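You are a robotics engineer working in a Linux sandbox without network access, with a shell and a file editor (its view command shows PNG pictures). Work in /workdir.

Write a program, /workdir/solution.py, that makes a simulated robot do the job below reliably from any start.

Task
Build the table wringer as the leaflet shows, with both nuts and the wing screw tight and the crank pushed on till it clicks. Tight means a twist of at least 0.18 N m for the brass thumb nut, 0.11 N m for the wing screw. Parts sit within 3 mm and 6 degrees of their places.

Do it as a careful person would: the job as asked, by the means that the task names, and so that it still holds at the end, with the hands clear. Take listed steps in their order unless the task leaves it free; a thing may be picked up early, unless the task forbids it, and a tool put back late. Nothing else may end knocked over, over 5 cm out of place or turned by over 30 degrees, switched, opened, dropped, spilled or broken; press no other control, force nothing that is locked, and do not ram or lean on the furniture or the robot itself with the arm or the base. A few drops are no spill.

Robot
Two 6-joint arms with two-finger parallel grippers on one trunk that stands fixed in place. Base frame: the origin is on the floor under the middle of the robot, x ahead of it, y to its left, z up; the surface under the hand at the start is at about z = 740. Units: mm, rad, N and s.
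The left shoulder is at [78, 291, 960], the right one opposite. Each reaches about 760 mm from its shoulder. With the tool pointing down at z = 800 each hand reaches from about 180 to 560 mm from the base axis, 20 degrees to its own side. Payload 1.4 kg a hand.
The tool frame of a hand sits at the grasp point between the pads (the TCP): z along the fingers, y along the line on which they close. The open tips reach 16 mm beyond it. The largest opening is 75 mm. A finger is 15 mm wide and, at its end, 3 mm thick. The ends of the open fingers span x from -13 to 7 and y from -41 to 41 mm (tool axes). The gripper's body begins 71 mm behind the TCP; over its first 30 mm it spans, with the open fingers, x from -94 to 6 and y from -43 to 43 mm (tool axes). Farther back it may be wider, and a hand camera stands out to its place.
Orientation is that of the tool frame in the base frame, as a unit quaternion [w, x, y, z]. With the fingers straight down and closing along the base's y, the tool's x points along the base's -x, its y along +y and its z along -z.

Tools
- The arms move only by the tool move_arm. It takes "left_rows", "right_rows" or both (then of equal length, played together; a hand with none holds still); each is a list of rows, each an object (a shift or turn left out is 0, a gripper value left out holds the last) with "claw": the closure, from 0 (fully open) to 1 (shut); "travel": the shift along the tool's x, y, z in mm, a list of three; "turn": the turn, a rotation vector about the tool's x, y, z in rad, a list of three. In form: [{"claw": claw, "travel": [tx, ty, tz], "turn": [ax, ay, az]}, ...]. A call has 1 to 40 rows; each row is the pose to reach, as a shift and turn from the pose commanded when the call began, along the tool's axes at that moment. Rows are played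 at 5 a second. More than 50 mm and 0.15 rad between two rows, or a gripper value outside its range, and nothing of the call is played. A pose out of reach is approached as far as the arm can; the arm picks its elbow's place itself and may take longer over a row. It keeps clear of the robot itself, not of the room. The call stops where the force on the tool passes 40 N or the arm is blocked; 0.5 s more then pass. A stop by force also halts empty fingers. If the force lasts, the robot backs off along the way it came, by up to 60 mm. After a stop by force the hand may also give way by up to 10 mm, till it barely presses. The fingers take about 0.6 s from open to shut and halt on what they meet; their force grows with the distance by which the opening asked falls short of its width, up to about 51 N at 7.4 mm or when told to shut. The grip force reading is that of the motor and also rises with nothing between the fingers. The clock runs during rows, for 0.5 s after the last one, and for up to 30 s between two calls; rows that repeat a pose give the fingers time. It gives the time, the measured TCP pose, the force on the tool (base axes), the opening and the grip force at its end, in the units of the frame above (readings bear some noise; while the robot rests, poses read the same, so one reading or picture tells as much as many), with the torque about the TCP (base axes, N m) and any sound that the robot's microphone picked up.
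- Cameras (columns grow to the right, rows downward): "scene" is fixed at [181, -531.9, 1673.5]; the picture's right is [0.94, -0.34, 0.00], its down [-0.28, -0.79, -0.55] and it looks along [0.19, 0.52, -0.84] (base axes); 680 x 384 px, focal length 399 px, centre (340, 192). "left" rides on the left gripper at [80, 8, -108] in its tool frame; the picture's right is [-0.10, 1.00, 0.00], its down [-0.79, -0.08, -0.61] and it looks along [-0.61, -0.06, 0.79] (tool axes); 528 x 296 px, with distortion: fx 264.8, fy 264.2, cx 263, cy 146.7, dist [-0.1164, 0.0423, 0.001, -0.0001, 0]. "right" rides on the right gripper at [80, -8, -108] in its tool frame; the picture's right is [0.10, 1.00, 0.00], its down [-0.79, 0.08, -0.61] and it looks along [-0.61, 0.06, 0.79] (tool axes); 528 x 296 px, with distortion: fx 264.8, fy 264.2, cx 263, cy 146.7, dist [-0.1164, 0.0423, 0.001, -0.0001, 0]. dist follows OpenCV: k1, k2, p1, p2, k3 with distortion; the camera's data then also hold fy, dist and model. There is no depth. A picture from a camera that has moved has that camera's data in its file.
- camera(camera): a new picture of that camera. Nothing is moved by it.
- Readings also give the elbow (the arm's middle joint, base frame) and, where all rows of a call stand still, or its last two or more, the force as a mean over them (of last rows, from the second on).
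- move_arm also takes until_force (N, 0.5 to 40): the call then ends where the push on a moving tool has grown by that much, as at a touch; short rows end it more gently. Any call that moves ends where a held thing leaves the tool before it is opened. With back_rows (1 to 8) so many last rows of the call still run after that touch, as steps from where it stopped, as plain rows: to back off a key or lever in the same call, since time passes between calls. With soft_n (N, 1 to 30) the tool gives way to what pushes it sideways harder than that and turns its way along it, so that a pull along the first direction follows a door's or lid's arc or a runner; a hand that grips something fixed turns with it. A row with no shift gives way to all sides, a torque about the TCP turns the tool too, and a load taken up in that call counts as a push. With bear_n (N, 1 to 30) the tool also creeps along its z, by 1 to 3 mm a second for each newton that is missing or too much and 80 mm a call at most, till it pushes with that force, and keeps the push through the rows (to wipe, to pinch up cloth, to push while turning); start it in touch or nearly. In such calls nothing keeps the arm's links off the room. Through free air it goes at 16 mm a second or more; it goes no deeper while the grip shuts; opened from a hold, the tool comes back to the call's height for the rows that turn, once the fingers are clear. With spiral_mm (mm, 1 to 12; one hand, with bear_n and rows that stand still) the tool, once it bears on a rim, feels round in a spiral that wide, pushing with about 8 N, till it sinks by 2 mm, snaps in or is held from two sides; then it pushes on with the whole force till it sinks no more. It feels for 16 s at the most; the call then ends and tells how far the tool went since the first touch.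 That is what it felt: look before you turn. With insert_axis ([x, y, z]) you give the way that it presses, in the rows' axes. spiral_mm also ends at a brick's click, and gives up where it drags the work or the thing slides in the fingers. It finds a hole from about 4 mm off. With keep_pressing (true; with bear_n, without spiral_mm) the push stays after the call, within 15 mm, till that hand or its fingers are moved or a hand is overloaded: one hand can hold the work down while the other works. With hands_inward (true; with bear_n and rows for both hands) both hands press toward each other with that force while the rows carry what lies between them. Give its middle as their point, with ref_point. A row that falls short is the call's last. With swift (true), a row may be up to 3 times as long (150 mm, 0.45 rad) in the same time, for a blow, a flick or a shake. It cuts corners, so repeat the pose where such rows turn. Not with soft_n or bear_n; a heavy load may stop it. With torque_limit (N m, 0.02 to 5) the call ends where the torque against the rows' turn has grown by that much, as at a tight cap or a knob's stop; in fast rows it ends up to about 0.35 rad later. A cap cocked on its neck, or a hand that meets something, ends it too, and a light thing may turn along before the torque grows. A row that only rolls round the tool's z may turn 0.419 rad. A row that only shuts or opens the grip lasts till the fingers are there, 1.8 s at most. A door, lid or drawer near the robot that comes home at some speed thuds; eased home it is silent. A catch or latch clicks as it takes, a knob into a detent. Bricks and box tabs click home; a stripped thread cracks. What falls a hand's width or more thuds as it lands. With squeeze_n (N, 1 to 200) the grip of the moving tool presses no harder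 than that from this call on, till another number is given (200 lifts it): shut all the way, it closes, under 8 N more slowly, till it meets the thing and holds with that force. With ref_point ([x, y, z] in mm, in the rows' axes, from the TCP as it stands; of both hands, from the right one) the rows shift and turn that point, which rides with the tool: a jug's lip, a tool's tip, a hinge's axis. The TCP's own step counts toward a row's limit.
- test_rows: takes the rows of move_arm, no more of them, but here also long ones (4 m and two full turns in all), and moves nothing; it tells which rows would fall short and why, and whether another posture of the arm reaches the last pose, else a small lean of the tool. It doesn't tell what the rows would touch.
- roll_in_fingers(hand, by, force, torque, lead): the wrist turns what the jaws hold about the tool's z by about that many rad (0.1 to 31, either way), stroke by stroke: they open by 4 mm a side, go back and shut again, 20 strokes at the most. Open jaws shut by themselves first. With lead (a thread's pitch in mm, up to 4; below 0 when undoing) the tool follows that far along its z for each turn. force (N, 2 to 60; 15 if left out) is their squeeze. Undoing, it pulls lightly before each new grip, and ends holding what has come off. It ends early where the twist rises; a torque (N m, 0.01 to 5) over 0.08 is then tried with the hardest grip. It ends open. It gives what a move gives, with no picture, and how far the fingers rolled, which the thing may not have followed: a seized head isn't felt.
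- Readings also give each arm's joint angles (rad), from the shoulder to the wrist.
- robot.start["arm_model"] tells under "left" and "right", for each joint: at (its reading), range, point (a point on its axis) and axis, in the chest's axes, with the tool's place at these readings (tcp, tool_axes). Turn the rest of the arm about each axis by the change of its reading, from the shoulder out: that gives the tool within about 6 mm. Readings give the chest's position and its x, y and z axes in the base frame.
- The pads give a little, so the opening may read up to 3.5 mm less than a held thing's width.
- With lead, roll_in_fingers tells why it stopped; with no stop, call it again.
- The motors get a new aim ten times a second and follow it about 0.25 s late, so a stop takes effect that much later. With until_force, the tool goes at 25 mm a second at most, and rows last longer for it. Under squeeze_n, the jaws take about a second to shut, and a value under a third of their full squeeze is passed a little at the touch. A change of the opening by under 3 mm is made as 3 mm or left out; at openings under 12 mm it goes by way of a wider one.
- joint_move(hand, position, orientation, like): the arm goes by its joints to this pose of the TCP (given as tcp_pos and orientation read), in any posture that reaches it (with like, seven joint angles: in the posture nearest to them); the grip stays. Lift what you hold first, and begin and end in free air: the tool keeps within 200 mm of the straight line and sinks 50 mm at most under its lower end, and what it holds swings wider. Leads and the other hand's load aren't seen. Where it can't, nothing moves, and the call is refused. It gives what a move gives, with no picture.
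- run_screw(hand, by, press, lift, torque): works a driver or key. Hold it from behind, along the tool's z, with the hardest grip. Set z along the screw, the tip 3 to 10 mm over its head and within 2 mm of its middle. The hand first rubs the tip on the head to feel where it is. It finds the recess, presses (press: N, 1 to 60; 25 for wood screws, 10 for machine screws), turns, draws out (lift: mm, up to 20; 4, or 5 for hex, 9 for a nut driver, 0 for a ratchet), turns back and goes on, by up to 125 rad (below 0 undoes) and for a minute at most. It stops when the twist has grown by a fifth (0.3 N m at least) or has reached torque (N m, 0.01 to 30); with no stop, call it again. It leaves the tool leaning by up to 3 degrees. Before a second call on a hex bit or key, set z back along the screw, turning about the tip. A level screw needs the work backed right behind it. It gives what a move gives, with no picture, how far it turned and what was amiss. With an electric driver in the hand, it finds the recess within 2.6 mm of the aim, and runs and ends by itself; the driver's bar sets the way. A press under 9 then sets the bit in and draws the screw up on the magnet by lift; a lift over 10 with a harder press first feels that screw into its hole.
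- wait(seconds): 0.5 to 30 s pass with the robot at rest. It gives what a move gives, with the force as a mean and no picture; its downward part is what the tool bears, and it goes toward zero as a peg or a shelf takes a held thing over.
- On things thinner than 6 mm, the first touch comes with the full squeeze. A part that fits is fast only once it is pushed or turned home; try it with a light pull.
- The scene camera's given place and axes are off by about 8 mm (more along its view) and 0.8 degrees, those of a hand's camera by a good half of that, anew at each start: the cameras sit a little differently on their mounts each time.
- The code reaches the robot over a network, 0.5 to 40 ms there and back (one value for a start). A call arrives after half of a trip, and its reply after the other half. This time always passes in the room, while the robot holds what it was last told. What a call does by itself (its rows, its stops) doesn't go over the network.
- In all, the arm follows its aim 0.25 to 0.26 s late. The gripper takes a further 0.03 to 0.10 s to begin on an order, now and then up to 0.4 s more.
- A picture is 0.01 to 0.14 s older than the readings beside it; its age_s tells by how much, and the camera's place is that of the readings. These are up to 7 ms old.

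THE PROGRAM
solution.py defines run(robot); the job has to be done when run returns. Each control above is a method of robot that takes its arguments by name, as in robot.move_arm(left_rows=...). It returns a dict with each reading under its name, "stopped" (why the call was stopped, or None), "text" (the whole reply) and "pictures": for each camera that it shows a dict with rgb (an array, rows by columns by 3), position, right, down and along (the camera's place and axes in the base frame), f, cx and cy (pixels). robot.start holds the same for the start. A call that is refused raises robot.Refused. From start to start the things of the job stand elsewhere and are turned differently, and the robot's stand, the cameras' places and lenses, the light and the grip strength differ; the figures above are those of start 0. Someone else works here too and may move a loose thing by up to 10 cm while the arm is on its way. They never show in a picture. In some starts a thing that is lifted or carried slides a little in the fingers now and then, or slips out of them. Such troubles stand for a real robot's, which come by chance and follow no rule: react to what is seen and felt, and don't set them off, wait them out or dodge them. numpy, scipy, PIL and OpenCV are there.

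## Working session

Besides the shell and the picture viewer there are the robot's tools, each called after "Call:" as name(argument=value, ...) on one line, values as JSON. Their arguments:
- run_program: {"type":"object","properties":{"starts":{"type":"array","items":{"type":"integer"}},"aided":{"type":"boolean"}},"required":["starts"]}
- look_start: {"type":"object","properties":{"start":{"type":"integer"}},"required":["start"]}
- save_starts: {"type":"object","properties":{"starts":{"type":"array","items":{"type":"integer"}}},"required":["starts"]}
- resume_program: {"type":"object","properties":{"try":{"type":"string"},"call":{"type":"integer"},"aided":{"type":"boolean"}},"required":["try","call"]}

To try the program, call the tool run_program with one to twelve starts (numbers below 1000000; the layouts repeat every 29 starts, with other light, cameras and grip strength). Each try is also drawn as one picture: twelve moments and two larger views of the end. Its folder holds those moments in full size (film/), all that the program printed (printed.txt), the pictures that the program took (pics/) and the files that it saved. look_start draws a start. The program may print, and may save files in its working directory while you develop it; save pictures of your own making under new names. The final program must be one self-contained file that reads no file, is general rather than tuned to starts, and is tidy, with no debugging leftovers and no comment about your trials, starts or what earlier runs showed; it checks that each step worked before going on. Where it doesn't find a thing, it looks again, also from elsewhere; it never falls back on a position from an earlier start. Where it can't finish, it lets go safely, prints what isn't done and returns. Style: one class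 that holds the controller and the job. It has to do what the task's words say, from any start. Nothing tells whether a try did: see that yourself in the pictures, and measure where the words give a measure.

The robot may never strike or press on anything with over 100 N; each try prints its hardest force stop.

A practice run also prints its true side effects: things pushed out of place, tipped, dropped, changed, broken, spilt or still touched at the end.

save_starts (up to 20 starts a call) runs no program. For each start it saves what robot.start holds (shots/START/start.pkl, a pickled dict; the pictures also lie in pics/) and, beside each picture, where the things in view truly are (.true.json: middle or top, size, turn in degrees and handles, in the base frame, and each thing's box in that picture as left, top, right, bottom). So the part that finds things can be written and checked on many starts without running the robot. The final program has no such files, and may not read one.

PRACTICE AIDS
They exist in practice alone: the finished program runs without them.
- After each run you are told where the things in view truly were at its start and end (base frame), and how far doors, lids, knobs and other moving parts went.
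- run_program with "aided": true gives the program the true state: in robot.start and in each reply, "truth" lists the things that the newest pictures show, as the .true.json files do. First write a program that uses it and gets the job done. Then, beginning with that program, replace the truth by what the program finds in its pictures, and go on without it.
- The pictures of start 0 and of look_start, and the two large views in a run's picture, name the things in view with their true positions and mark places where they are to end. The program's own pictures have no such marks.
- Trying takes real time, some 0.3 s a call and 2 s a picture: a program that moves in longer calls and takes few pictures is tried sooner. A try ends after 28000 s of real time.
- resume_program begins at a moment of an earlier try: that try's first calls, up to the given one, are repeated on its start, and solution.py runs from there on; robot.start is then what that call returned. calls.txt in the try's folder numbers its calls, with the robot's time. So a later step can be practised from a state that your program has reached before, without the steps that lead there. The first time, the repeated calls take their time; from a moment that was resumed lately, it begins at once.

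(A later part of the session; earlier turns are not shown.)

```bash
cd /workdir; cat src/g_filter.py src/i_motion.py src/j_plan.py
```

```text
class Wringer:
    """The controller of both arms, and the job."""

    def __init__(self, robot):
        self.robot, self.reply = robot, robot.start
        count = len(ARM_SPREAD)
        self.cov = np.diag(np.tile(ARM_SPREAD ** 2, 2))
        self.arm_slot = {"left": slice(0, count), "right": slice(count, 2 * count)}
        self.errors = {hand: ARM_USUAL.copy() for hand in HANDS}
        self.seen_at = {hand: np.zeros(6) for hand in HANDS}
        self.order = {hand: self.reading(hand) for hand in HANDS}
        self.opening = dict.fromkeys(HANDS, OPEN)
        self.load = dict.fromkeys(HANDS)
        self.mount, self.given, self.lens = {}, {}, {}
        self.things, self.frame, self.table, self.clicked = [], None, None, False
        self.random = np.random.default_rng(0)

    # -- what is known: the errors of the arms and the places of the things --------------------

    def add_thing(self, kind, pose, spread=(8.0, 0.1)):
        thing = thing_at(kind, pose)
        thing.slot = len(self.cov)
        self.cov = np.pad(self.cov, (0, 3))
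        self.things.append(thing)
        self.doubt(thing, *spread)
        return thing

    def doubt(self, thing, mm, rad):
        """Keeps the thing's pose as a guess that is only this good."""
        slot = slice(thing.slot, thing.slot + 3)
        self.cov[slot] = self.cov[:, slot] = 0
        self.cov[slot, slot] = np.diag([mm ** 2, mm ** 2, rad ** 2])

    def follows(self, things):
        """How the filter's state changes when these things shift and turn with the frame."""
        G = np.zeros((len(self.cov), 3))
        for thing in things:
            x, y = (thing.pose - self.frame.pose)[:2, 3]
            G[thing.slot:thing.slot + 3] = (1, 0, -y), (0, 1, x), (0, 0, 1)
        return G

    def loosen(self, thing, mm, rad):
        """Allows for a thing having moved a little; the frame takes its parts along."""
        if thing is self.frame:
            G = self.follows([t for t in self.things if t.seat or t is thing])
        else:
            G = np.eye(len(self.cov))[:, thing.slot:thing.slot + 3]
        self.cov += G * np.square((mm, mm, rad)) @ G.T

    def attach(self, thing, spot, pose):
        """From now on a part's place is known as well as the frame's, but for its play."""
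        thing.seat, thing.pose = spot, pose
        self.doubt(thing, 0, 0)
        A = np.eye(len(self.cov))
        A[:, self.frame.slot:self.frame.slot + 3] += self.follows([thing])
        self.cov = A @ self.cov @ A.T
        self.loosen(thing, 0.8, 0.8 / thing.model.radius)

    def forget_local(self, hand, q):
        """The local part of an arm's error holds only near the posture where it was seen."""
        keep = np.exp(-norm(q - self.seen_at[hand]) / 0.5)
        self.seen_at[hand] = q
        rows = np.arange(len(self.cov))[self.arm_slot[hand]][LOCAL]
        self.errors[hand][LOCAL] *= keep
        self.cov[rows] *= keep
        self.cov[:, rows] *= keep
        self.cov[rows, rows] += (1 - keep ** 2) * ARM_SPREAD[LOCAL] ** 2

    def eye(self, pic):
        return true_tool(pic.hand, pic.q, self.errors[pic.hand]) @ self.mount[pic.hand]

    def expect(self, pic, thing):
        """The thing's pose in the camera's axes, and its derivative by the filter's state."""
        self.forget_local(pic.hand, pic.q)
        nudges = 1e-3 * ARM_SPREAD
        errors = self.errors[pic.hand] + np.r_[[0 * nudges], np.diag(nudges)]
        T = inv(true_tool(pic.hand, pic.q, errors) @ self.mount[pic.hand]) @ thing.pose
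        H = np.zeros((6, len(self.cov)))
        H[:, self.arm_slot[pic.hand]] = untwist(inv(T[0]) @ T[1:]).T / nudges
        H[:3, thing.slot:thing.slot + 2] = thing.pose[:2, :3].T
        H[3:, thing.slot + 2] = thing.pose[2, :3]
        return T[0], H

    def occluders(self, pic, thing):
        back = inv(self.eye(pic))
        others = [(o.model, back @ o.pose) for o in self.things
                  if o is not thing and not o.hand and not o.lost]
        load = self.load[pic.hand]
        if load and load is not thing:
            others.append((load.model, inv(self.mount[pic.hand]) @ load.held))
        return others

    def measure(self, pic, thing, start=None, least=0.55):
        """Fits a resting thing in a picture; a good fit goes into the filter."""
        expected, H = self.expect(pic, thing)
        sight = inv(expected)[:3, 3] - thing.model.middle
        floor = np.diag([0.12 ** 2] * 3 + [(0.08 * DEG) ** 2] * 3) + thing.model.slack
        floor[:3, :3] += np.outer(sight, sight) * 0.003 ** 2
        spread = H @ self.cov @ H.T + floor
        blur = np.sqrt(np.trace(spread[:3, :3]) + np.trace(spread[3:, 3:]) * thing.model.radius ** 2 / 3)
        reach = np.clip(1.5 * blur * pic.focal[0] / norm(sight), 3, 10 if start is None else 6)
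        reaches = [r for r in (reach, 0.55 * reach) if r > 2.5] + [2.5]
        fit = fit_edges(pic, thing.model, expected, spread, self.occluders(pic, thing), start, reaches)
        miss = untwist(inv(expected) @ fit.T)
        fit.surprise = miss @ np.linalg.solve(spread, miss)
        fit.good = fit.share >= least and fit.count >= 12 and fit.surprise < 60
        if fit.good:
            damp = np.linalg.inv(2 * np.eye(6) + fit.info @ floor)
            info, pull = damp @ fit.info, damp @ (fit.info + np.linalg.inv(spread)) @ miss
            gain = self.cov @ H.T @ np.linalg.inv(np.eye(6) + info @ (spread - floor))
            self.cov -= gain @ info @ H @ self.cov
            self.cov = (self.cov + self.cov.T) / 2
            self.correct(gain @ pull)
        return fit

    def correct(self, change):
        for hand in HANDS:
            self.errors[hand] += change[self.arm_slot[hand]]
        for thing in self.things:
            dx, dy, turn = change[thing.slot:thing.slot + 3]
            thing.pose = shift(dx, dy, 0) @ about(thing.pose[:3, 3], spin("z", turn)) @ thing.pose

    # -- moving: an order is a pose as the motors read it, all other poses are true ones --------

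    def call(self, control, **arguments):
        try:
            self.reply = getattr(self.robot, control)(**arguments)
        except self.robot.Refused as refusal:
            raise Setback(f"a move was refused: {refusal}") from None
        self.clicked |= any(sound in str(self.reply.get("heard")) for sound in ("click", "snap"))
        return self.reply

    def reading(self, hand):
        T = shift(self.reply[hand + "_tcp_pos"])
        T[:3, :3] = Rotation.from_quat(np.roll(self.reply[hand + "_orientation"], -1)).as_matrix()
        return T

    def width(self, hand):
        return self.reply[hand + "_width"]

    def truly(self, hand, order):
        return true_tool(hand, inverse(hand, order)[0], self.errors[hand])

    def tool(self, hand):
        return self.truly(hand, self.reading(hand))

    def aim(self, hand, T, rounds=3):
        """The order that brings the tool to a pose."""
        order = T
        for _ in range(rounds):
            q = inverse(hand, order)[0]
            order = T @ inv(true_tool(hand, q, self.errors[hand])) @ forward(hand, q)
        return order

    def reach(self, hand, T):
        return inverse(hand, self.aim(hand, T, 1))[1]

    def play(self, hand, orders, opening=None, hold=2, **options):
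        """Plays orders as rows; tells whether they ran to their end."""
        orders = list(orders) + [orders[-1]] * hold
        while orders:
            steps = untwist(inv(self.order[hand]) @ np.array(orders[:40]))
            count = int(np.argmax(np.r_[norm(steps[:, 3:]) > 2.3, True]))
            rows = [{"travel": v[:3].tolist(), "turn": v[3:].tolist()} for v in steps[:count]]
            if opening is not None:
                self.opening[hand] = opening
                rows[0]["claw"] = float(1 - opening / OPEN)
            if self.call("move_arm", **{hand + "_rows": rows}, **options)["stopped"]:
                self.order[hand] = self.reading(hand)
                if self.load[hand] and "left the tool" in self.reply["stopped"]:
                    self.lose(hand)
                return False
            self.order[hand], orders = orders[count - 1], orders[count:]
        return True

    def lose(self, hand):
        """Notes that a thing has fallen from the fingers."""
        thing = self.load[hand]
        thing.pose, thing.hand, thing.lost = self.tool(hand) @ thing.held, None, True
        self.load[hand] = None
        raise Setback(f"the {thing.kind} slipped from the fingers")

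    def line(self, start, orders, step):
        """Rows from one order through others, at most `step` apart."""
        rows = [start]
        for order, mm in zip(orders, np.broadcast_to(step, len(orders))):
            v = untwist(inv(rows[-1]) @ order)
            count = max(norm(v[:3]) / mm, norm(v[3:]) / min(0.11, mm / 120), 1)
            rows += list(between(rows[-1], order, int(np.ceil(count))))
        return rows[1:]

    def move(self, hand, poses, step=25.0, **options):
        """Goes straight through one or more poses."""
        orders = self.aim(hand, np.reshape(poses, (-1, 4, 4)))
        return self.play(hand, self.line(self.order[hand], orders, step), **options)

    def settle(self, hand):
        """In free air the reading tells where the order truly leads."""
        self.order[hand] = between(self.order[hand], self.reading(hand), 2)[0]

    def relax(self, hand):
        """Takes the strain out of an arm that holds something fixed."""
        self.play(hand, self.line(self.order[hand], [shift(0, 0, -1) @ self.reading(hand)], 6))

    def set_fingers(self, hand, opening, **options):
        self.play(hand, [self.order[hand]], float(np.clip(opening, 0, OPEN)), hold=1, **options)

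    def look(self, hand):
        pic = picture(self.robot.camera(camera=hand)["pictures"][hand])
        pic.hand, pic.q = hand, inverse(hand, pic.given @ inv(self.given[hand]))[0]
        pic.hidden = hand_mask(pic, self.mount[hand], self.width(hand))
        return pic

    # -- clearance and paths --------------------------------------------------------------------

    def balls(self, hand, tools, opening):
        """The centres (for each tool pose) and the radii of the balls round a hand and its arm."""
        own, frames = hand_balls(hand, round(opening)), links(hand, inverse(hand, tools)[0])
        arm = np.stack([apply(frames[link], centre) for link, centre, _ in ARM_BALLS], -2)
        return (np.concatenate([apply(tools, own[:, :3]), arm], -2),
                np.r_[own[:, 3], [radius for *_, radius in ARM_BALLS]])

    def gaps(self, points, but=()):
        """How far points (in groups) are from the things on the table."""
        gap = np.full(points.shape[:-1], FAR)
        low, high = points.min(-2), points.max(-2)
        for thing in self.things:
            if thing.hand or thing.lost or any(thing is other for other in but):
                continue
            corners = apply(thing.pose, thing.model.corners)
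            a, b = corners.min(0) - FAR, corners.max(0) + FAR
            rows = np.flatnonzero(((high > a) & (low < b)).all(-1))
            i, j = np.nonzero(((points[rows] > a) & (points[rows] < b)).all(-1))
            near = rows[i], j
            gap[near] = np.minimum(gap[near], distance(thing.model, apply(inv(thing.pose), points[near])))
        return gap

    def clearance(self, hand, tools, opening, but=(), load=None, alone=False):
        """The least gap round the hand, and what it holds, at each of a stack of poses."""
        centres, radii = self.balls(hand, tools, opening)
        if load:
            skin = apply(load.held, load.model.points[::len(load.model.points) // 120 + 1])
            centres = np.concatenate([centres, apply(tools, skin)], 1)
            radii = np.r_[radii, np.zeros(len(skin))]
        x, y, z = np.moveaxis(centres, -1, 0)
        body = np.min([np.maximum(np.maximum(x - 163, z - 862), abs(y) - 490), np.hypot(x - 30, y) - 70,
                       np.maximum(np.hypot(x - 60, abs(y) - 300) - 75, z - 1040)], 0)
        camera = apply(inv(links(hand, inverse(hand, tools)[0])[0]) @ tools, (87, 0, -117))
        floor = (z - radii).min(1) - TABLE
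        gap = np.min([(self.gaps(centres, but) - radii).min(1), 3 * (body - radii).min(1),
                      2 * (norm(camera[:, :2]) - 65), floor + 5 * np.clip(floor - 1, 0, 1)], 0)
        if alone:
            return gap
        others, sizes = self.balls(OTHER[hand], self.tool(OTHER[hand]), OPEN)
        others = others[sizes > 20][None, :, None] - centres[:, None, radii > 20]
        return np.minimum(gap, (norm(others) - 115).min((1, 2)))

    def route(self, hand, goal, wanted):
        """Rows on a clear way to a pose, or None. Two trees of paths grow till they meet."""
        load = self.load[hand]
        opening = self.width(hand) if load else self.opening[hand]
        ends = np.array([self.truly(hand, self.order[hand]), goal])
        room = self.clearance(hand, ends, opening, load=load)
        start, end = inverse(hand, np.array([self.order[hand], self.aim(hand, goal)]))[0]

        def extend(a, b):
            q = np.linspace(a, b, int(joint_span(a, b) / 18) + 2)[1:]
            tools = true_tool(hand, q, self.errors[hand])
            gap = self.clearance(hand, tools, opening, load=load)
            away = norm(tools[:, None, :3, 3] - ends[:, :3, 3])
            clear = gap >= np.minimum((np.minimum(room, 12) - 2 + 0.15 * away).min(1), wanted)
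            return Record(q=q[:np.argmin(np.r_[clear, False])], gap=gap, whole=clear.all())

        trees, path = ([[start]], [[end]]), [start, end] if extend(start, end).whole else None
        for turn, target in enumerate(self.postures(hand, start, end) if path is None else ()):
            for tree in trees[::1 - 2 * (turn % 2)]:
                chain = tree[np.argmin(joint_span(np.array([c[-1] for c in tree]), target))]
                grown = extend(chain[-1], target)
                if not len(grown.q):
                    break
                target = grown.q[-1 if grown.whole else len(grown.q) * 2 // 3]
                tree.append(chain + [target])
            else:
                if grown.whole:
                    path = trees[0][-1] + trees[1][-1][-2::-1]
                    break
        if path is None:
            return None
        for _ in range(24 * (len(path) > 2)):
            i, j = sorted(self.random.choice(len(path) - 1, 2, replace=False))
            a, b = (path[k] + (path[k + 1] - path[k]) * self.random.random() for k in (i, j))
            if extend(a, b).whole:
                path = path[:i + 1] + [a, b] + path[j + 1:]
        q = np.concatenate([[start]] + [np.linspace(a, b, int(joint_span(a, b) / 12) + 2)[1:]
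                                        for a, b in zip(path, path[1:])])
        return self.pace(hand, q, self.clearance(hand, true_tool(hand, q, self.errors[hand]),
                                                 opening, load=load))

    def postures(self, hand, start, end, count=300):
        """Random joint angles above the way between two postures, the first ones near to it."""
        share = np.clip(self.random.uniform(-0.4, 1.4, (count, 1)), 0, 1)
        spread = np.minimum(0.4 + np.arange(count) / 80, 1.6)[:, None]
        noise = self.random.normal(size=(count, 6)) * spread * (40, 40, 0, 0.2, 0.2, 0.35)
        noise[:, 2] = self.random.uniform(20, 260, count)
        q = inverse(hand, shift(noise[:, :3]) @ forward(hand, start + share * (end - start))
                    @ twist(noise * (0, 0, 0, 1, 1, 1)))[0]
        q[:, 3] = np.minimum(q[:, 3], 1.45)
        return q[inverse(hand, forward(hand, q))[1] > 0.05]

    @staticmethod
    def pace(hand, q, gap):
        """Spreads rows over a path of joint angles, the closer the less room there is."""
        tools = forward(hand, q)
        v = untwist(inv(tools[:-1]) @ tools[1:])
        step = np.clip(1.3 * np.minimum(gap[1:], gap[:-1]), 12, 44)
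        rows = np.r_[0, np.cumsum(np.maximum(norm(v[:, :3]) / step, norm(v[:, 3:]) / 0.1) + 1e-6)]
        at = np.linspace(0, rows[-1], int(rows[-1]) + 2)[1:]
        return forward(hand, np.stack([np.interp(at, rows, joint) for joint in q.T], 1))

    def travel(self, hand, goal, opening=None):
        """Goes to a pose in free air; the other hand makes room first."""
        if norm(self.reading(OTHER[hand])[:3, 3] - PARKED[OTHER[hand]][:3, 3]) > 60:
            self.go(OTHER[hand], PARKED[OTHER[hand]])
        self.go(hand, goal, opening)

    def go(self, hand, goal, opening=None):
        """The fingers narrow as the hand sets out, and widen only once it is there."""
        narrow = None if opening is None else min(opening, self.opening[hand])
        self.opening[hand] = self.opening[hand] if narrow is None else narrow
        for wanted in (20, 12, 6):
            rows = self.route(hand, goal, wanted)
            if rows is not None:
                break
        else:
            raise Setback(f"the {hand} hand finds no clear way")
        if not self.play(hand, self.line(self.order[hand], rows, 48), narrow, 2 * (narrow == opening)):
            raise Setback(f"the {hand} hand was stopped: {self.reply['stopped']}")
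        if narrow != opening:
            self.set_fingers(hand, opening)

    # -- choosing grips, and ways to bring a part from one place to another ---------------------

    @staticmethod
    def resting(thing, pose, cost=0.0):
        """A place from which a thing is lifted, or on which it is set down."""
        poses = pose @ ALIKE.get(thing.kind, HALF_TURNS)
        return Record(pose=pose, poses=poses, ends=poses, cost=cost, costs=np.zeros(len(poses)),
                      way=np.outer((0, 15, 35, 55), (0, 0, 1)), slack=10, allowed=True, rated=None)

    def source(self, thing):
        """The place where a thing is now, on the table or in the frame."""
        place = self.resting(thing, thing.pose)
        if thing.seat:
            rise = np.linspace(0, thing.seat.free - self.height(thing), 6)
            place.way, place.slack = np.outer(rise, self.frame.pose[:3, :3] @ thing.seat.axis), 6
        return place

    def seating(self, spot):
        """The place of a part in the frame."""
        pose, axis = self.frame.pose @ spot.pose, self.frame.pose[:3, :3] @ spot.axis
        swings = np.arange(0, 91, 10) * DEG
        turns = {"screw": ANY_TURN, "crank": spin("x", swings)}.get(
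            spot.kind, ALIKE.get(spot.kind, HALF_TURNS))
        k, drop = grid(range(len(turns)), spot.drops)
        ends = pose @ turns[k]
        way = np.outer(np.linspace(0, spot.free, int(spot.free / 18) + 2), axis)
        allowed = abs(GRIPS["screw"].tilts) <= 50 if spot.kind == "screw" else True
        return Record(pose=pose, poses=shift(np.outer(drop, axis)) @ ends, ends=ends, cost=0.0,
                      costs=1.8 * swings[k] if spot.kind == "crank" else drop / 30, way=way, slack=6,
                      allowed=allowed, rated=None)

    @staticmethod
    def backed(tools, mm):
        """Tool poses drawn back upward, as far as that is square to the fingers' closing."""
        across = tools[..., :3, 1]
        return shift(mm * unit((0, 0, 1) - across * across[..., 2:])) @ tools

    def rate(self, thing, place, exact=True):
        """Finds what each grip costs at a place, for each hand, and in which of its poses."""
        grip, kept = GRIPS[thing.kind], (thing.pose, thing.hand)
        thing.pose, thing.hand = place.pose, None
        drop = norm(place.poses[:, :3, 3] - place.ends[:, :3, 3])[:, None]
        share = np.maximum(1 - drop / np.maximum(norm(place.way), 1e-6), 0)
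        tools = (shift(share[..., None] * place.way) @ place.poses[:, None])[:, None] @ grip.poses[:, None]
        costs = []
        for hand in HANDS:
            ends = np.stack([tools[:, :, 0], tools[:, :, -1], self.backed(tools[:, :, 0], 35)])
            margin = self.reach(hand, ends).min(0)
            cost = np.where((margin > 0.04) & place.allowed, place.costs[:, None] + grip.costs / 2
                            + 2 * np.maximum(1 - margin / 0.2, 0) ** 2, np.inf)
            if exact:
                self.add_clearance(hand, thing, tools, cost, grip.width + place.slack)
            else:
                low = apply(tools[:, :, 0], hand_balls(hand, round(grip.width))[::3, :3])[..., 2].min(-1)
                cost[low < TABLE + 2] = np.inf
            costs.append(cost)
        thing.pose, thing.hand = kept
        place.rated, place.best, place.exact = np.min(costs, 1), np.argmin(costs, 1), exact
        return place

    def add_clearance(self, hand, thing, tools, cost, opening):
        """Adds a cost for lack of room, wherever that may decide between the poses of a grip."""
        done = np.zeros(cost.shape, bool)
        while True:
            best = cost.argmin(0), np.arange(cost.shape[1])
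            todo = ~done[best] & np.isfinite(cost[best])
            if not todo.any():
                return
            pick = best[0][todo], best[1][todo]
            paths = np.concatenate([tools[pick], *(self.backed(tools[pick][:, :1], mm)
                                                   for mm in (15, 35))], 1)
            gap = self.clearance(hand, paths[:, 0], opening, [thing], alone=True)
            gap[self.clearance(hand, paths[:, 0], opening, alone=True) < 1] = 0
            clear = gap > 1.5
            if clear.any():
                rest = self.clearance(hand, paths[clear, 1:].reshape(-1, 4, 4), opening, [thing], alone=True)
                gap[clear] = np.minimum(gap[clear], rest.reshape(clear.sum(), -1).min(1))
            cost[pick] += np.where(gap > 1.5, 3 * np.maximum(1 - gap / 7, 0) ** 2, np.inf)
            done[pick] = True

    def pick_cost(self, thing):
        return self.rate(thing, self.source(thing)).rated.min()

    def rough_hold(self, thing):
        """The best of the rough holds on a thing, as a hand and a tool pose; None if there is none."""
        holds, best = TUGS.get(thing.kind), (np.inf, None)
        for hand in HANDS if holds else ():
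            tools = thing.pose @ inv(LYING.get(thing.kind, np.eye(4))) @ holds.poses
            margin = self.reach(hand, np.stack([tools, self.backed(tools, 35)])).min(0)
            costs = np.where(margin > 0.01, holds.costs + 4 * np.maximum(1 - margin / 0.15, 0) ** 2, np.inf)
            order = np.argsort(costs)[:np.isfinite(costs).sum()]
            for chunk in np.array_split(order, len(order) // 100 + 1):
                if len(chunk) and costs[chunk[0]] < best[0]:
                    gap = np.min([self.clearance(hand, self.backed(tools[chunk], mm), holds.width, alone=True)
                                  for mm in (0, 15, 35)], 0)
                    cost = costs[chunk] + np.where(gap > 1, 2 * np.maximum(1 - gap / 7, 0) ** 2, np.inf)
                    if cost.min() < best[0]:
                        best = cost.min(), (hand, tools[chunk[cost.argmin()]])
        return best[1]

    def handy(self, thing):
        """Whether a hand can get hold of a thing in some way."""
        return np.isfinite(self.pick_cost(thing)) or self.rough_hold(thing) is not None

    def tug_way(self, thing, hand, tool, lift):
        """The shift along the table that brings a roughly held thing to the best place."""
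        length, heading = grid(np.arange(30, 241, 30), np.arange(24) * 15 * DEG)
        ways = np.c_[length * np.cos(heading), length * np.sin(heading), 0 * length]
        steps = shift(ways[:, None] * np.r_[1:7, 6][:, None] / 6 + np.outer(np.arange(7) < 6, (0, 0, lift)))
        skin = apply(thing.pose, thing.model.points[::len(thing.model.points) // 60 + 1])
        room = self.gaps(apply(steps, skin).reshape(-1, len(skin), 3), [thing]).min(1).reshape(-1, 7)
        now = self.gaps(skin[None], [thing]).min()
        good = (room.min(1) > min(now - 2, 15)) & (room[:, -1] > 15)
        good &= apply_planes(self.table, apply(steps[:, -1], skin)).max(1) < -10
        good &= self.reach(hand, steps @ tool).min(1) > 0.01
        choices, kept = [], thing.pose
        spans = norm(apply(steps[:, -1] @ kept, thing.model.middle)[:, :2] - shoulder(hand)[:2])
        wish = np.maximum(abs(spans - 370) - 90, 0) / 25 + length / 150 - np.minimum(room[:, -1], 45) / 30
        for k in np.argsort(np.where(good, wish, np.inf))[:min(good.sum(), 25)]:
            if self.clearance(hand, steps[k] @ tool, TUGS[thing.kind].width, [thing], alone=True).min() > 1:
                thing.pose = steps[k, -1] @ kept
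                choices.append((min(self.pick_cost(thing), 8) + wish[k], k))
        thing.pose = kept
        if not choices:
            raise Setback(f"there is no room to move the {thing.kind}")
        return ways[min(choices)[1]]

    def free_spots(self, thing, keep_clear=(), room=22):
        """Poses on the table where a thing has room, with the room that it has there."""
        folds = FOLDS.get(thing.kind, 2)
        turns = np.arange(0, 2 * np.pi / folds - 0.01, 30 * DEG) if folds else [0]
        x, y, yaw = grid(np.arange(190, 640, 30), np.arange(-600, 601, 30), turns)
        lying = LYING.get(thing.kind, np.eye(4))
        poses = flat(x, y, yaw) @ shift(-apply(lying, thing.model.middle) * (1, 1, 0)) @ lying
        skin = apply(poses, thing.model.points[::len(thing.model.points) // 40 + 1])
        skin[..., 2] = TABLE + 8
        gap = np.minimum(self.gaps(skin, [thing]), 10 - apply_planes(self.table, skin)).min(1)
        for frames, zone in keep_clear:
            for frame in frames:
                gap = np.minimum(gap, outside(apply(inv(frame), skin), zone).min(1) - 5)
        return poses[gap > room], gap[gap > room]

    def perches(self, thing):
        """Places on top of the screw's holder, where a finger can get under a board's edge."""
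        poses = self.all_of("holder")[0].pose @ spin("z", np.arange(4) * 90 * DEG) @ shift(0, 12, 37.5)
        gaps = self.gaps(apply(poses, thing.model.points[::8]), [thing] + self.all_of("holder"))
        return [self.resting(thing, pose, 0.5) for pose in poses[gaps.min(1) > 10]]

    def stopovers(self, thing):
        """Places on which a thing may be set down to be gripped anew."""
        poses, gap = self.free_spots(thing)
        xy = apply(poses, thing.model.middle)[:, :2]
        spans = np.array([norm(xy - shoulder(hand)[:2]) for hand in HANDS])
        places, taken = [], np.zeros(len(poses), bool)
        for wish in (spans.max(0), abs(spans[0] - 330), abs(spans[1] - 330)) * 3:
            k = np.argmin(np.where(taken, np.inf, wish - 2 * np.minimum(gap, 45)))
            here = (norm(xy - xy[k]) < 1) & ~taken
            places += [self.resting(thing, pose, 0.5) for pose in poses[here]]
            taken |= norm(xy - xy[k]) < 50
        return places + (self.perches(thing) if thing.kind == "board" else [])

    def plan(self, thing, goal):
        """The legs (hand, grip, from, to) that bring a thing to a place at the least cost."""
        places = [self.rate(thing, self.source(thing)), self.rate(thing, goal)]
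        if not np.isfinite(goal.rated).any():
            raise Setback(f"the place of the {thing.kind} is out of reach")
        if (places[0].rated + goal.rated).min() > 4 and self.movable(thing):
            places += [self.rate(thing, place, False) for place in self.stopovers(thing)]
        while True:
            rated = np.array([place.rated.ravel() + place.cost for place in places])
            legs = rated[:, None] + rated + 2
            before = dijkstra(legs.min(-1), indices=0, return_predecessors=True)[1]
            if before[1] < 0:
                raise Setback(f"no grips lead the {thing.kind} to its place")
            chain = [1]
            while chain[0]:
                chain.insert(0, before[chain[0]])
            if all(places[k].exact for k in chain):
                break
            for k in chain:
                if not places[k].exact:
                    self.rate(thing, places[k])
        found = []
        for a, b in zip(chain, chain[1:]):
            side, k = np.unravel_index(legs[a, b].argmin(), goal.rated.shape)
            found.append(Record(hand=HANDS[side], grip=GRIPS[thing.kind].poses[k], cost=legs[a, b].min(),
                                start=places[a], first=places[a].best[side, k],
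                                end=places[b], last=places[b].best[side, k]))
        return found
```

```bash
cd /workdir; cat src/l_hands.py src/m_walk.py
```

```text
    # -- picking up and putting down ------------------------------------------------------------

    def approach(self, hand, target, tolerance=1.2, tries=3, step=4.0):
        """Goes slowly to a pose, and makes up for what the readings say is missing."""
        if not self.move(hand, target, step, hold=1):
            raise Setback(f"the {hand} hand was stopped: {self.reply['stopped']}")
        for _ in range(tries):
            miss = target[:3, 3] - self.tool(hand)[:3, 3]
            if norm(miss) < tolerance:
                break
            self.play(hand, [shift(0.6 * miss * min(1, 4 / norm(miss))) @ self.order[hand]], hold=1)

    def pick(self, thing, leg):
        hand, width = leg.hand, GRIPS[thing.kind].width
        turn = inv(leg.start.pose) @ leg.start.poses[leg.first]

        def target():
            return thing.pose @ turn @ leg.grip

        openings = np.minimum(width + np.array([24, 17, 10, 7]), OPEN)
        room = [self.clearance(hand, np.array([target(), self.backed(target(), 20)]), w, [thing]).min()
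                for w in openings]
        opening = openings[np.argmax(np.minimum(room, 5))]
        self.travel(hand, self.backed(target(), 40), opening)
        self.find_again(thing, hand)
        self.move(hand, self.backed(target(), 16), 12, hold=0)
        self.approach(hand, target(), 1.8, 2)
        self.set_fingers(hand, 0)
        if not width - 4.5 < self.width(hand) < width + 2.5:
            self.set_fingers(hand, opening)
            self.move(hand, self.backed(target(), 40), 10)
            self.doubt(thing, 12, 0.15)
            raise Setback(f"the grip on the {thing.kind} missed")
        held = inv(self.tool(hand)) @ thing.pose @ turn
        slip = untwist(held @ leg.grip) * (1, 0, 1, 0, 1, 0)
        thing.held = thing.gripped = twist(slip) @ inv(leg.grip)
        if not thing.seat:
            thing.home = self.resting(thing, thing.pose)
        thing.hand, thing.seat, thing.grip, self.load[hand] = hand, None, leg.grip, thing
        self.move(hand, shift(leg.start.way[1:]) @ target(), [8] + [20] * (len(leg.start.way) - 2))
        self.check_load(hand, self.look(hand))

    def tug(self, thing):
        """Brings a thing that has no proper grip to a better place, by a rough hold."""
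        if not self.rough_hold(thing):
            raise Setback(f"the {thing.kind} is out of reach")
        hand, tool = self.rough_hold(thing)
        opening, pressed, grip = TUGS[thing.kind].width, thing.kind in FLAT_THINGS, inv(thing.pose) @ tool
        lift = 60 if thing.model.radius < 70 else 0
        way = self.tug_way(thing, hand, tool, lift)
        self.travel(hand, self.backed(tool, 35), opening)
        self.find_again(thing, hand)
        tool = thing.pose @ grip
        self.move(hand, self.backed(tool, 14), 12, hold=0)
        self.approach(hand, tool, 1.8, 2)
        if pressed:
            tool = shift(0, 0, -5 - self.clearance(hand, tool[None], opening, alone=True)[0]) @ tool
        else:
            self.set_fingers(hand, 0)
        if self.width(hand) > 0.6 or thing.kind == "pan":
            self.move(hand, shift([(0, 0, lift), way + (0, 0, lift), way]) @ tool, (6, 10, 6))
            thing.pose = shift(way) @ thing.pose
        self.set_fingers(hand, opening)
        self.move(hand, self.backed(self.truly(hand, self.order[hand]), np.array([[15], [70]])), (6, 15))
        thing.lost = True
        self.collect([self.look(hand)])
        self.recover()

    def find_again(self, thing, hand):
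        """Measures the thing that a hand is about to take."""
        self.settle(hand)
        self.loosen(thing, 1.5, 1.5 / thing.model.radius)
        if not self.locate(self.look(hand), thing, 0.65, insist=True).good:
            thing.lost = True
            raise Setback(f"the {thing.kind} is not where it was")

    def check_load(self, hand, pic):
        """Finds how the thing sits in the fingers; tells whether it could be made out."""
        thing, back, others = self.load[hand], inv(self.mount[hand]), self.occluders(pic, self.load[hand])
        J = untwist(inv(thing.gripped) @ twist(1e-4 * np.eye(6)) @ thing.gripped).T / 1e-4
        spread = J @ np.diag(np.array([1.5, 0.3, 1.2, 0.012, 0.04, 0.012]) ** 2) @ J.T + thing.model.slack
        fit = fit_edges(pic, thing.model, back @ thing.gripped, spread, others, back @ thing.held,
                        (5, 3, 2.5))
        for scale in (1, 2):
            if fit.share < 0.85 - 0.1 * scale:
                x, z, turn = grid(np.arange(-9, 9.1, 1.5), np.arange(-4.5, 15.1, 1.5),
                                  np.arange(-15, 15.1, 1.5) * scale / np.clip(thing.model.radius, 40, 60))
                slides = inv(thing.held) @ shift(x, 0, z) @ about((0, 0, 8), spin("y", turn)) @ thing.held
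                other = seek(pic, thing.model, back @ thing.held, slides, spread, others)
                if other.share > max(fit.share + 0.15, 0.65):
                    fit, thing.gripped = other, self.mount[hand] @ other.T
        if fit.share > 0.6:
            thing.held = self.mount[hand] @ fit.T
        return fit

    def let_go(self, hand, pose, slack, doubt=(2.0, 0.03)):
        """Opens the fingers and draws back; the thing is then expected at a pose."""
        thing = self.load[hand]
        self.set_fingers(hand, self.width(hand) + slack + 2)
        thing.pose, thing.hand, self.load[hand] = pose, None, None
        self.doubt(thing, *doubt)
        tool = self.truly(hand, self.order[hand])
        self.move(hand, [self.backed(tool, 14), self.backed(tool, 38)], [6, 15], hold=1)

    def set_down(self, thing, place, pose):
        """Lays a thing down level; one that has turned too far in the fingers, on its lowest edge."""
        hand = thing.hand
        self.travel(hand, shift(place.way[-1]) @ pose @ thing.grip)
        self.settle(hand)
        self.check_load(hand, self.look(hand))
        target = pose @ inv(thing.held)
        if not self.feasible(hand, np.array([target, self.backed(target, 35)]), 0.01):
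            target = pose @ thing.grip
            low = [apply(T, thing.model.corners)[:, 2].min() for T in (pose, target @ thing.held)]
            target = shift(0, 0, max(low[0] - low[1], 0)) @ target
        self.move(hand, shift(0, 0, 12) @ target, 12, hold=0)
        self.move(hand, shift(0, 0, -1) @ target, 4, hold=1)
        self.let_go(hand, place.pose, 10, (3, 0.05))
        self.locate(self.look(hand), thing)

    def feasible(self, hand, tools, margin=0.04):
        """Whether a hand, as it is, can take all of some poses."""
        return (self.reach(hand, tools).min() > margin
                and self.clearance(hand, tools, self.width(hand), alone=True).min() > 0)

    def put_back(self, thing):
        """Sets a thing down where it was taken from, or else on any place that the grip allows."""
        for place in [thing.home] + (self.stopovers(thing) if self.movable(thing) else []):
            for pose in place.poses:
                if self.feasible(thing.hand, shift(place.way) @ pose @ thing.grip):
                    return self.set_down(thing, place, pose)
        raise Setback(f"there is no place to put down the {thing.kind}")

    # -- bringing the frame within reach --------------------------------------------------------

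    def stranded(self, pose):
        """The things that the frame would screen off at a pose; None if it can't be built there."""
        kept, screened = (self.things, self.frame), []
        self.frame = thing_at("frame", pose)
        self.things = [self.frame] + [thing for thing in self.things if thing.kind in FIXTURES]
        try:
            for spot in (spot for step in STEPS for spot in step):
                part = thing_at(spot.kind, pose @ spot.pose)
                self.things.append(part)
                costs = self.rate(part, self.seating(spot)).rated
                if (costs.min() > 4.5 or (spot.kind in THREADS and not self.turning(part, spot))
                        or (spot.kind == "crank" and not self.pushing(part, spot))):
                    return None
                if spot.kind == "board" and not any(
                        (costs + self.rate(part, place).rated).min() < 8 for place in self.perches(part)):
                    return None
                screened += [thing for thing in kept[0] if thing.kind == spot.kind
                             and norm((thing.pose - pose)[:2, 3]) < 330 and np.isinf(self.pick_cost(thing))]
            return screened if all(map(self.movable, screened)) else None
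        finally:
            self.things, self.frame = kept

    @staticmethod
    def movable(thing):
        """Whether a thing may be set down elsewhere; a roller would roll away."""
        return thing.kind in GRIPS and "roller" not in thing.kind

    def gaps_round_frame(self, poses, zone):
        """How far each of the things lies outside a zone of the frame at each of some poses."""
        gaps = []
        for thing in self.things:
            points = apply(thing.pose, thing.model.points)
            points = points[points[:, 2] < TABLE + 60]
            if thing is self.frame or thing.lost or not len(points):
                gaps.append(np.full(poses.shape[:-2], FAR))
            else:
                points = points[np.unique((points[:, :2] / 15).round(), True, axis=0)[1]]
                gaps.append(outside(apply(inv(poses), points), zone).min(-1))
        return np.stack(gaps, -1)

    def least_gaps(self):
        """How near the frame may come to each thing."""
        return np.minimum(self.gaps_round_frame(self.frame.pose, FOOTPRINT) - 4, 16)

    @staticmethod
    def cheek_tools(poses, end, grips):
        """Tool poses that hold one end of the frame, for each of its poses and each grip."""
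        return (poses @ spin("z", (end < 0) * np.pi))[..., None, :, :] @ grips.poses

    def walks(self, banned):
        """Series of swings that end at a station, the cheapest first."""
        fixed = np.array([not self.movable(thing) for thing in self.things])
        least, crowds = self.least_gaps(), self.gaps_round_frame(STATIONS, WORK_ZONE) <= 0
        ends, angles = grid(SIGNS, np.r_[-50:0:5, 5:51:5] * DEG)
        motions = swinging(ends[:, None], angles[:, None], np.linspace(0, 1, 5))
        moves = [k for k in range(len(ends)) if (ends[k], angles[k]) not in banned]
        poses, paths = self.frame.pose[None], np.zeros((1, 0), int)
        touched, found = np.zeros((1, len(fixed)), bool), []
        while len(poses) and paths.shape[1] + 3 < min([walk.cost for walk in found] + [12]):
            node, move = grid(range(len(poses)), range(len(ends)) if paths.size else moves)
            new = poses[node] @ motions[move, -1]
            misses = norm(apply(new, CHEEKS)[:, None] - apply(STATIONS, CHEEKS)).sum(-1)
            ahead = (~touched * 1.0) @ (crowds * (1 + 50 * fixed)).T + touched.sum(1)[:, None]
            best, miss = np.argsort((misses / 100 + ahead[node]).min(1)), misses.min(1)
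            cells = np.c_[new[:, :2, 3] / (8 + 12 * (miss[:, None] > 100)), yaw_of(new) / 0.08]
            best = best[np.sort(np.unique(cells[best].round(), True, axis=0)[1])][:600]
            sweeps = poses[node[best], None] @ motions[move[best]]
            hit = self.gaps_round_frame(sweeps[:, 1:], FOOTPRINT).min(1) < least
            good = ~hit[:, fixed].any(1) & (
                apply_planes(self.table, apply(sweeps, CHEEKS)).max((1, 2)) < -25)
            tools = [self.cheek_tools(sweeps[good, ::2], ends[move[best[good]], None], grips)
                     for grips in CHEEK_GRIPS]
            tools = shift(0, 0, HEAVE) @ np.concatenate(tools, 2)
            good[good] = np.max([inverse(hand, tools)[1].min(1) for hand in HANDS], (0, 2)) > 0.2
            best = best[good]
            poses, paths = new[best], np.c_[paths[node[best]], move[best]]
            touched = touched[node[best]] | hit[good]
            there = np.flatnonzero(miss[best] < 40)
            for k, hit in zip(there, self.gaps_round_frame(poses[there], WORK_ZONE) <= 0):
                if not hit[fixed].any():
                    found.append(Record(
                        swings=list(zip(ends[paths[k]], angles[paths[k]])), pose=poses[k],
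                        in_way=[self.things[i] for i in np.flatnonzero(touched[k] | hit)],
                        cost=paths.shape[1] + (touched[k] | hit).sum() + miss[best[k]] / 15))
        return sorted(found, key=lambda walk: walk.cost)

    def swing_grip(self, end, angle):
        """The hand, the grip and its width that suit a swing best; None if there is none."""
        poses, choices = self.frame.pose @ swinging(end, angle, np.linspace(0, 1, 5)), []
        for hand, grips in product(HANDS, CHEEK_GRIPS):
            tools = self.cheek_tools(poses, end, grips)
            ends = np.stack([self.backed(tools[0], 75), self.backed(tools[-1], 75)])
            margin = self.reach(hand, np.r_[shift(0, 0, HEAVE) @ tools, ends]).min(0)
            for k in np.flatnonzero(margin > 0.1):
                opening = min(grips.width + 24, OPEN)
                way = np.array([self.backed(tools[0, k], mm) for mm in (0, 20, 45, 75)])
                gap = min(self.clearance(hand, way, opening, alone=True).min(),
                          self.clearance(hand, tools[:, k], opening, [self.frame], alone=True).min())
                if gap > 4:
                    choices.append((min(margin[k], 0.35) - abs(grips.tilts[k]) / 250 + min(gap, 10) / 50,
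                                    hand, inv(poses[0]) @ tools[0, k], grips.width))
        return max(choices, key=lambda choice: choice[0])[1:] if choices else None

    def swing(self, end, angle, hand, grip, width):
        """Lifts one end of the frame a little and swings it round the other."""
        opening = min(width + 24, OPEN)
        self.travel(hand, self.backed(self.frame.pose @ grip, 75), opening)
        self.settle(hand)
        if not self.anchor(self.look(hand)):
            self.refind_frame()
            return
        tool = self.frame.pose @ grip
        self.move(hand, self.backed(tool, 16), 12, hold=0)
        self.approach(hand, tool, 2.5, 1)
        self.set_fingers(hand, 0)
        held = inv(self.tool(hand)) @ self.frame.pose
        if width - 4 < self.width(hand) < width + 6:
            way = self.frame.pose @ swinging(end, angle, np.linspace(0, 1, 9)) @ grip
            if self.move(hand, shift(0, 0, HEAVE) @ tool, 6, hold=1):
                self.move(hand, shift(0, 0, HEAVE) @ way, 12)
            rise = self.tool(hand)[2, 3] - tool[2, 3]
            self.play(hand, self.line(self.order[hand], [shift(0, 0, -rise - 6) @ self.order[hand]], 4))
        self.relax(hand)
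        pose = self.tool(hand) @ held
        self.frame.pose = flat(*pose[:2, 3], yaw_of(pose))
        self.doubt(self.frame, 7, 0.06)
        self.set_fingers(hand, opening)
        self.settle(hand)
        self.move(hand, self.backed(self.truly(hand, self.order[hand]), np.array([[15], [75]])), [6, 14])
        if not self.anchor(self.look(hand)):
            self.refind_frame()

    def refind_frame(self):
        """Looks at the frame from elsewhere."""
        points = apply(self.frame.pose, self.frame.model.points[::10])
        for attempt in range(4):
            self.loosen(self.frame, 8 + 4 * attempt, 0.06)
            hand, tool = self.viewpoint(points, np.ones(len(points)))
            if hand:
                self.travel(hand, tool, 5)
                if self.anchor(self.look(hand)):
                    return
        raise Setback("the frame is not where it should be")

    def clear_away(self, thing, walk):
        """Puts a thing where the frame will not come, and where it can be fetched later."""
        sweep, pose = [], self.frame.pose
        for end, angle in walk.swings:
            sweep += list(pose @ swinging(end, angle, np.linspace(0, 1, 5)))
            pose = sweep[-1]
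        poses, gap = self.free_spots(thing, [(np.array(sweep + [pose]), FOOTPRINT), (pose[None], WORK_ZONE)])
        xy = apply(poses, thing.model.middle)[:, :2]
        spans = np.min([abs(norm(xy - shoulder(hand)[:2]) - 330) for hand in HANDS], 0)
        wish = spans + 0.25 * norm(xy - thing.pose[:2, 3]) - 3 * np.minimum(gap, 40)
        start, places = self.rate(thing, self.source(thing)), []
        for k in np.argsort(wish)[:40]:
            place, kept = self.resting(thing, poses[k]), self.frame.pose
            self.frame.pose = pose
            later = self.rate(thing, place).rated.min()
            self.frame.pose = kept
            places.append((min((self.rate(thing, place).rated + start.rated).min(), 6) + later, place))
            if places[-1][0] < 1.5:
                break
        if not places:
            raise Setback(f"there is no room for the {thing.kind}")
        place = min(places, key=lambda p: p[0])[1]
        self.set_down(thing, place, place.poses[self.bring(thing, place).last])

    def next_walk(self, banned):
        """The best walk for the frame, which may be none at all, with the things in its way."""
        def options():
            gaps = self.gaps_round_frame(self.frame.pose, WORK_ZONE)
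            near = [thing for thing, gap in zip(self.things, gaps) if gap <= 0 and self.movable(thing)]
            yield Record(swings=[], pose=self.frame.pose, in_way=near)
            yield from self.walks(banned)[:15]

        for walk in options():
            screened = self.stranded(walk.pose)
            if screened is not None:
                things = list({id(thing): thing for thing in walk.in_way + screened}.values())
                walk.in_way = [thing for thing in things if self.handy(thing)]
                if walk.swings:
                    sweep = self.frame.pose @ swinging(*walk.swings[0], np.linspace(0.25, 1, 4))
                    hit = self.gaps_round_frame(sweep, FOOTPRINT).min(0) < self.least_gaps()
                    things = [self.things[k] for k in np.flatnonzero(hit)]
                if all(any(thing is other for other in walk.in_way) for thing in things):
                    return walk
        raise Setback("no way is found to bring the frame within reach")

    def place_frame(self):
        """Walks the frame, like a cupboard, to where both arms can work on it."""
        banned = []
        for _ in range(30):
            walk = self.next_walk(banned)
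            for thing in walk.in_way:
                self.clear_away(thing, walk)
            if not walk.swings:
                return
            grip = self.swing_grip(*walk.swings[0])
            banned = [] if grip else banned + walk.swings[:1]
            if grip:
                self.swing(*walk.swings[0], *grip)
        raise Setback("the frame does not come within reach")
```

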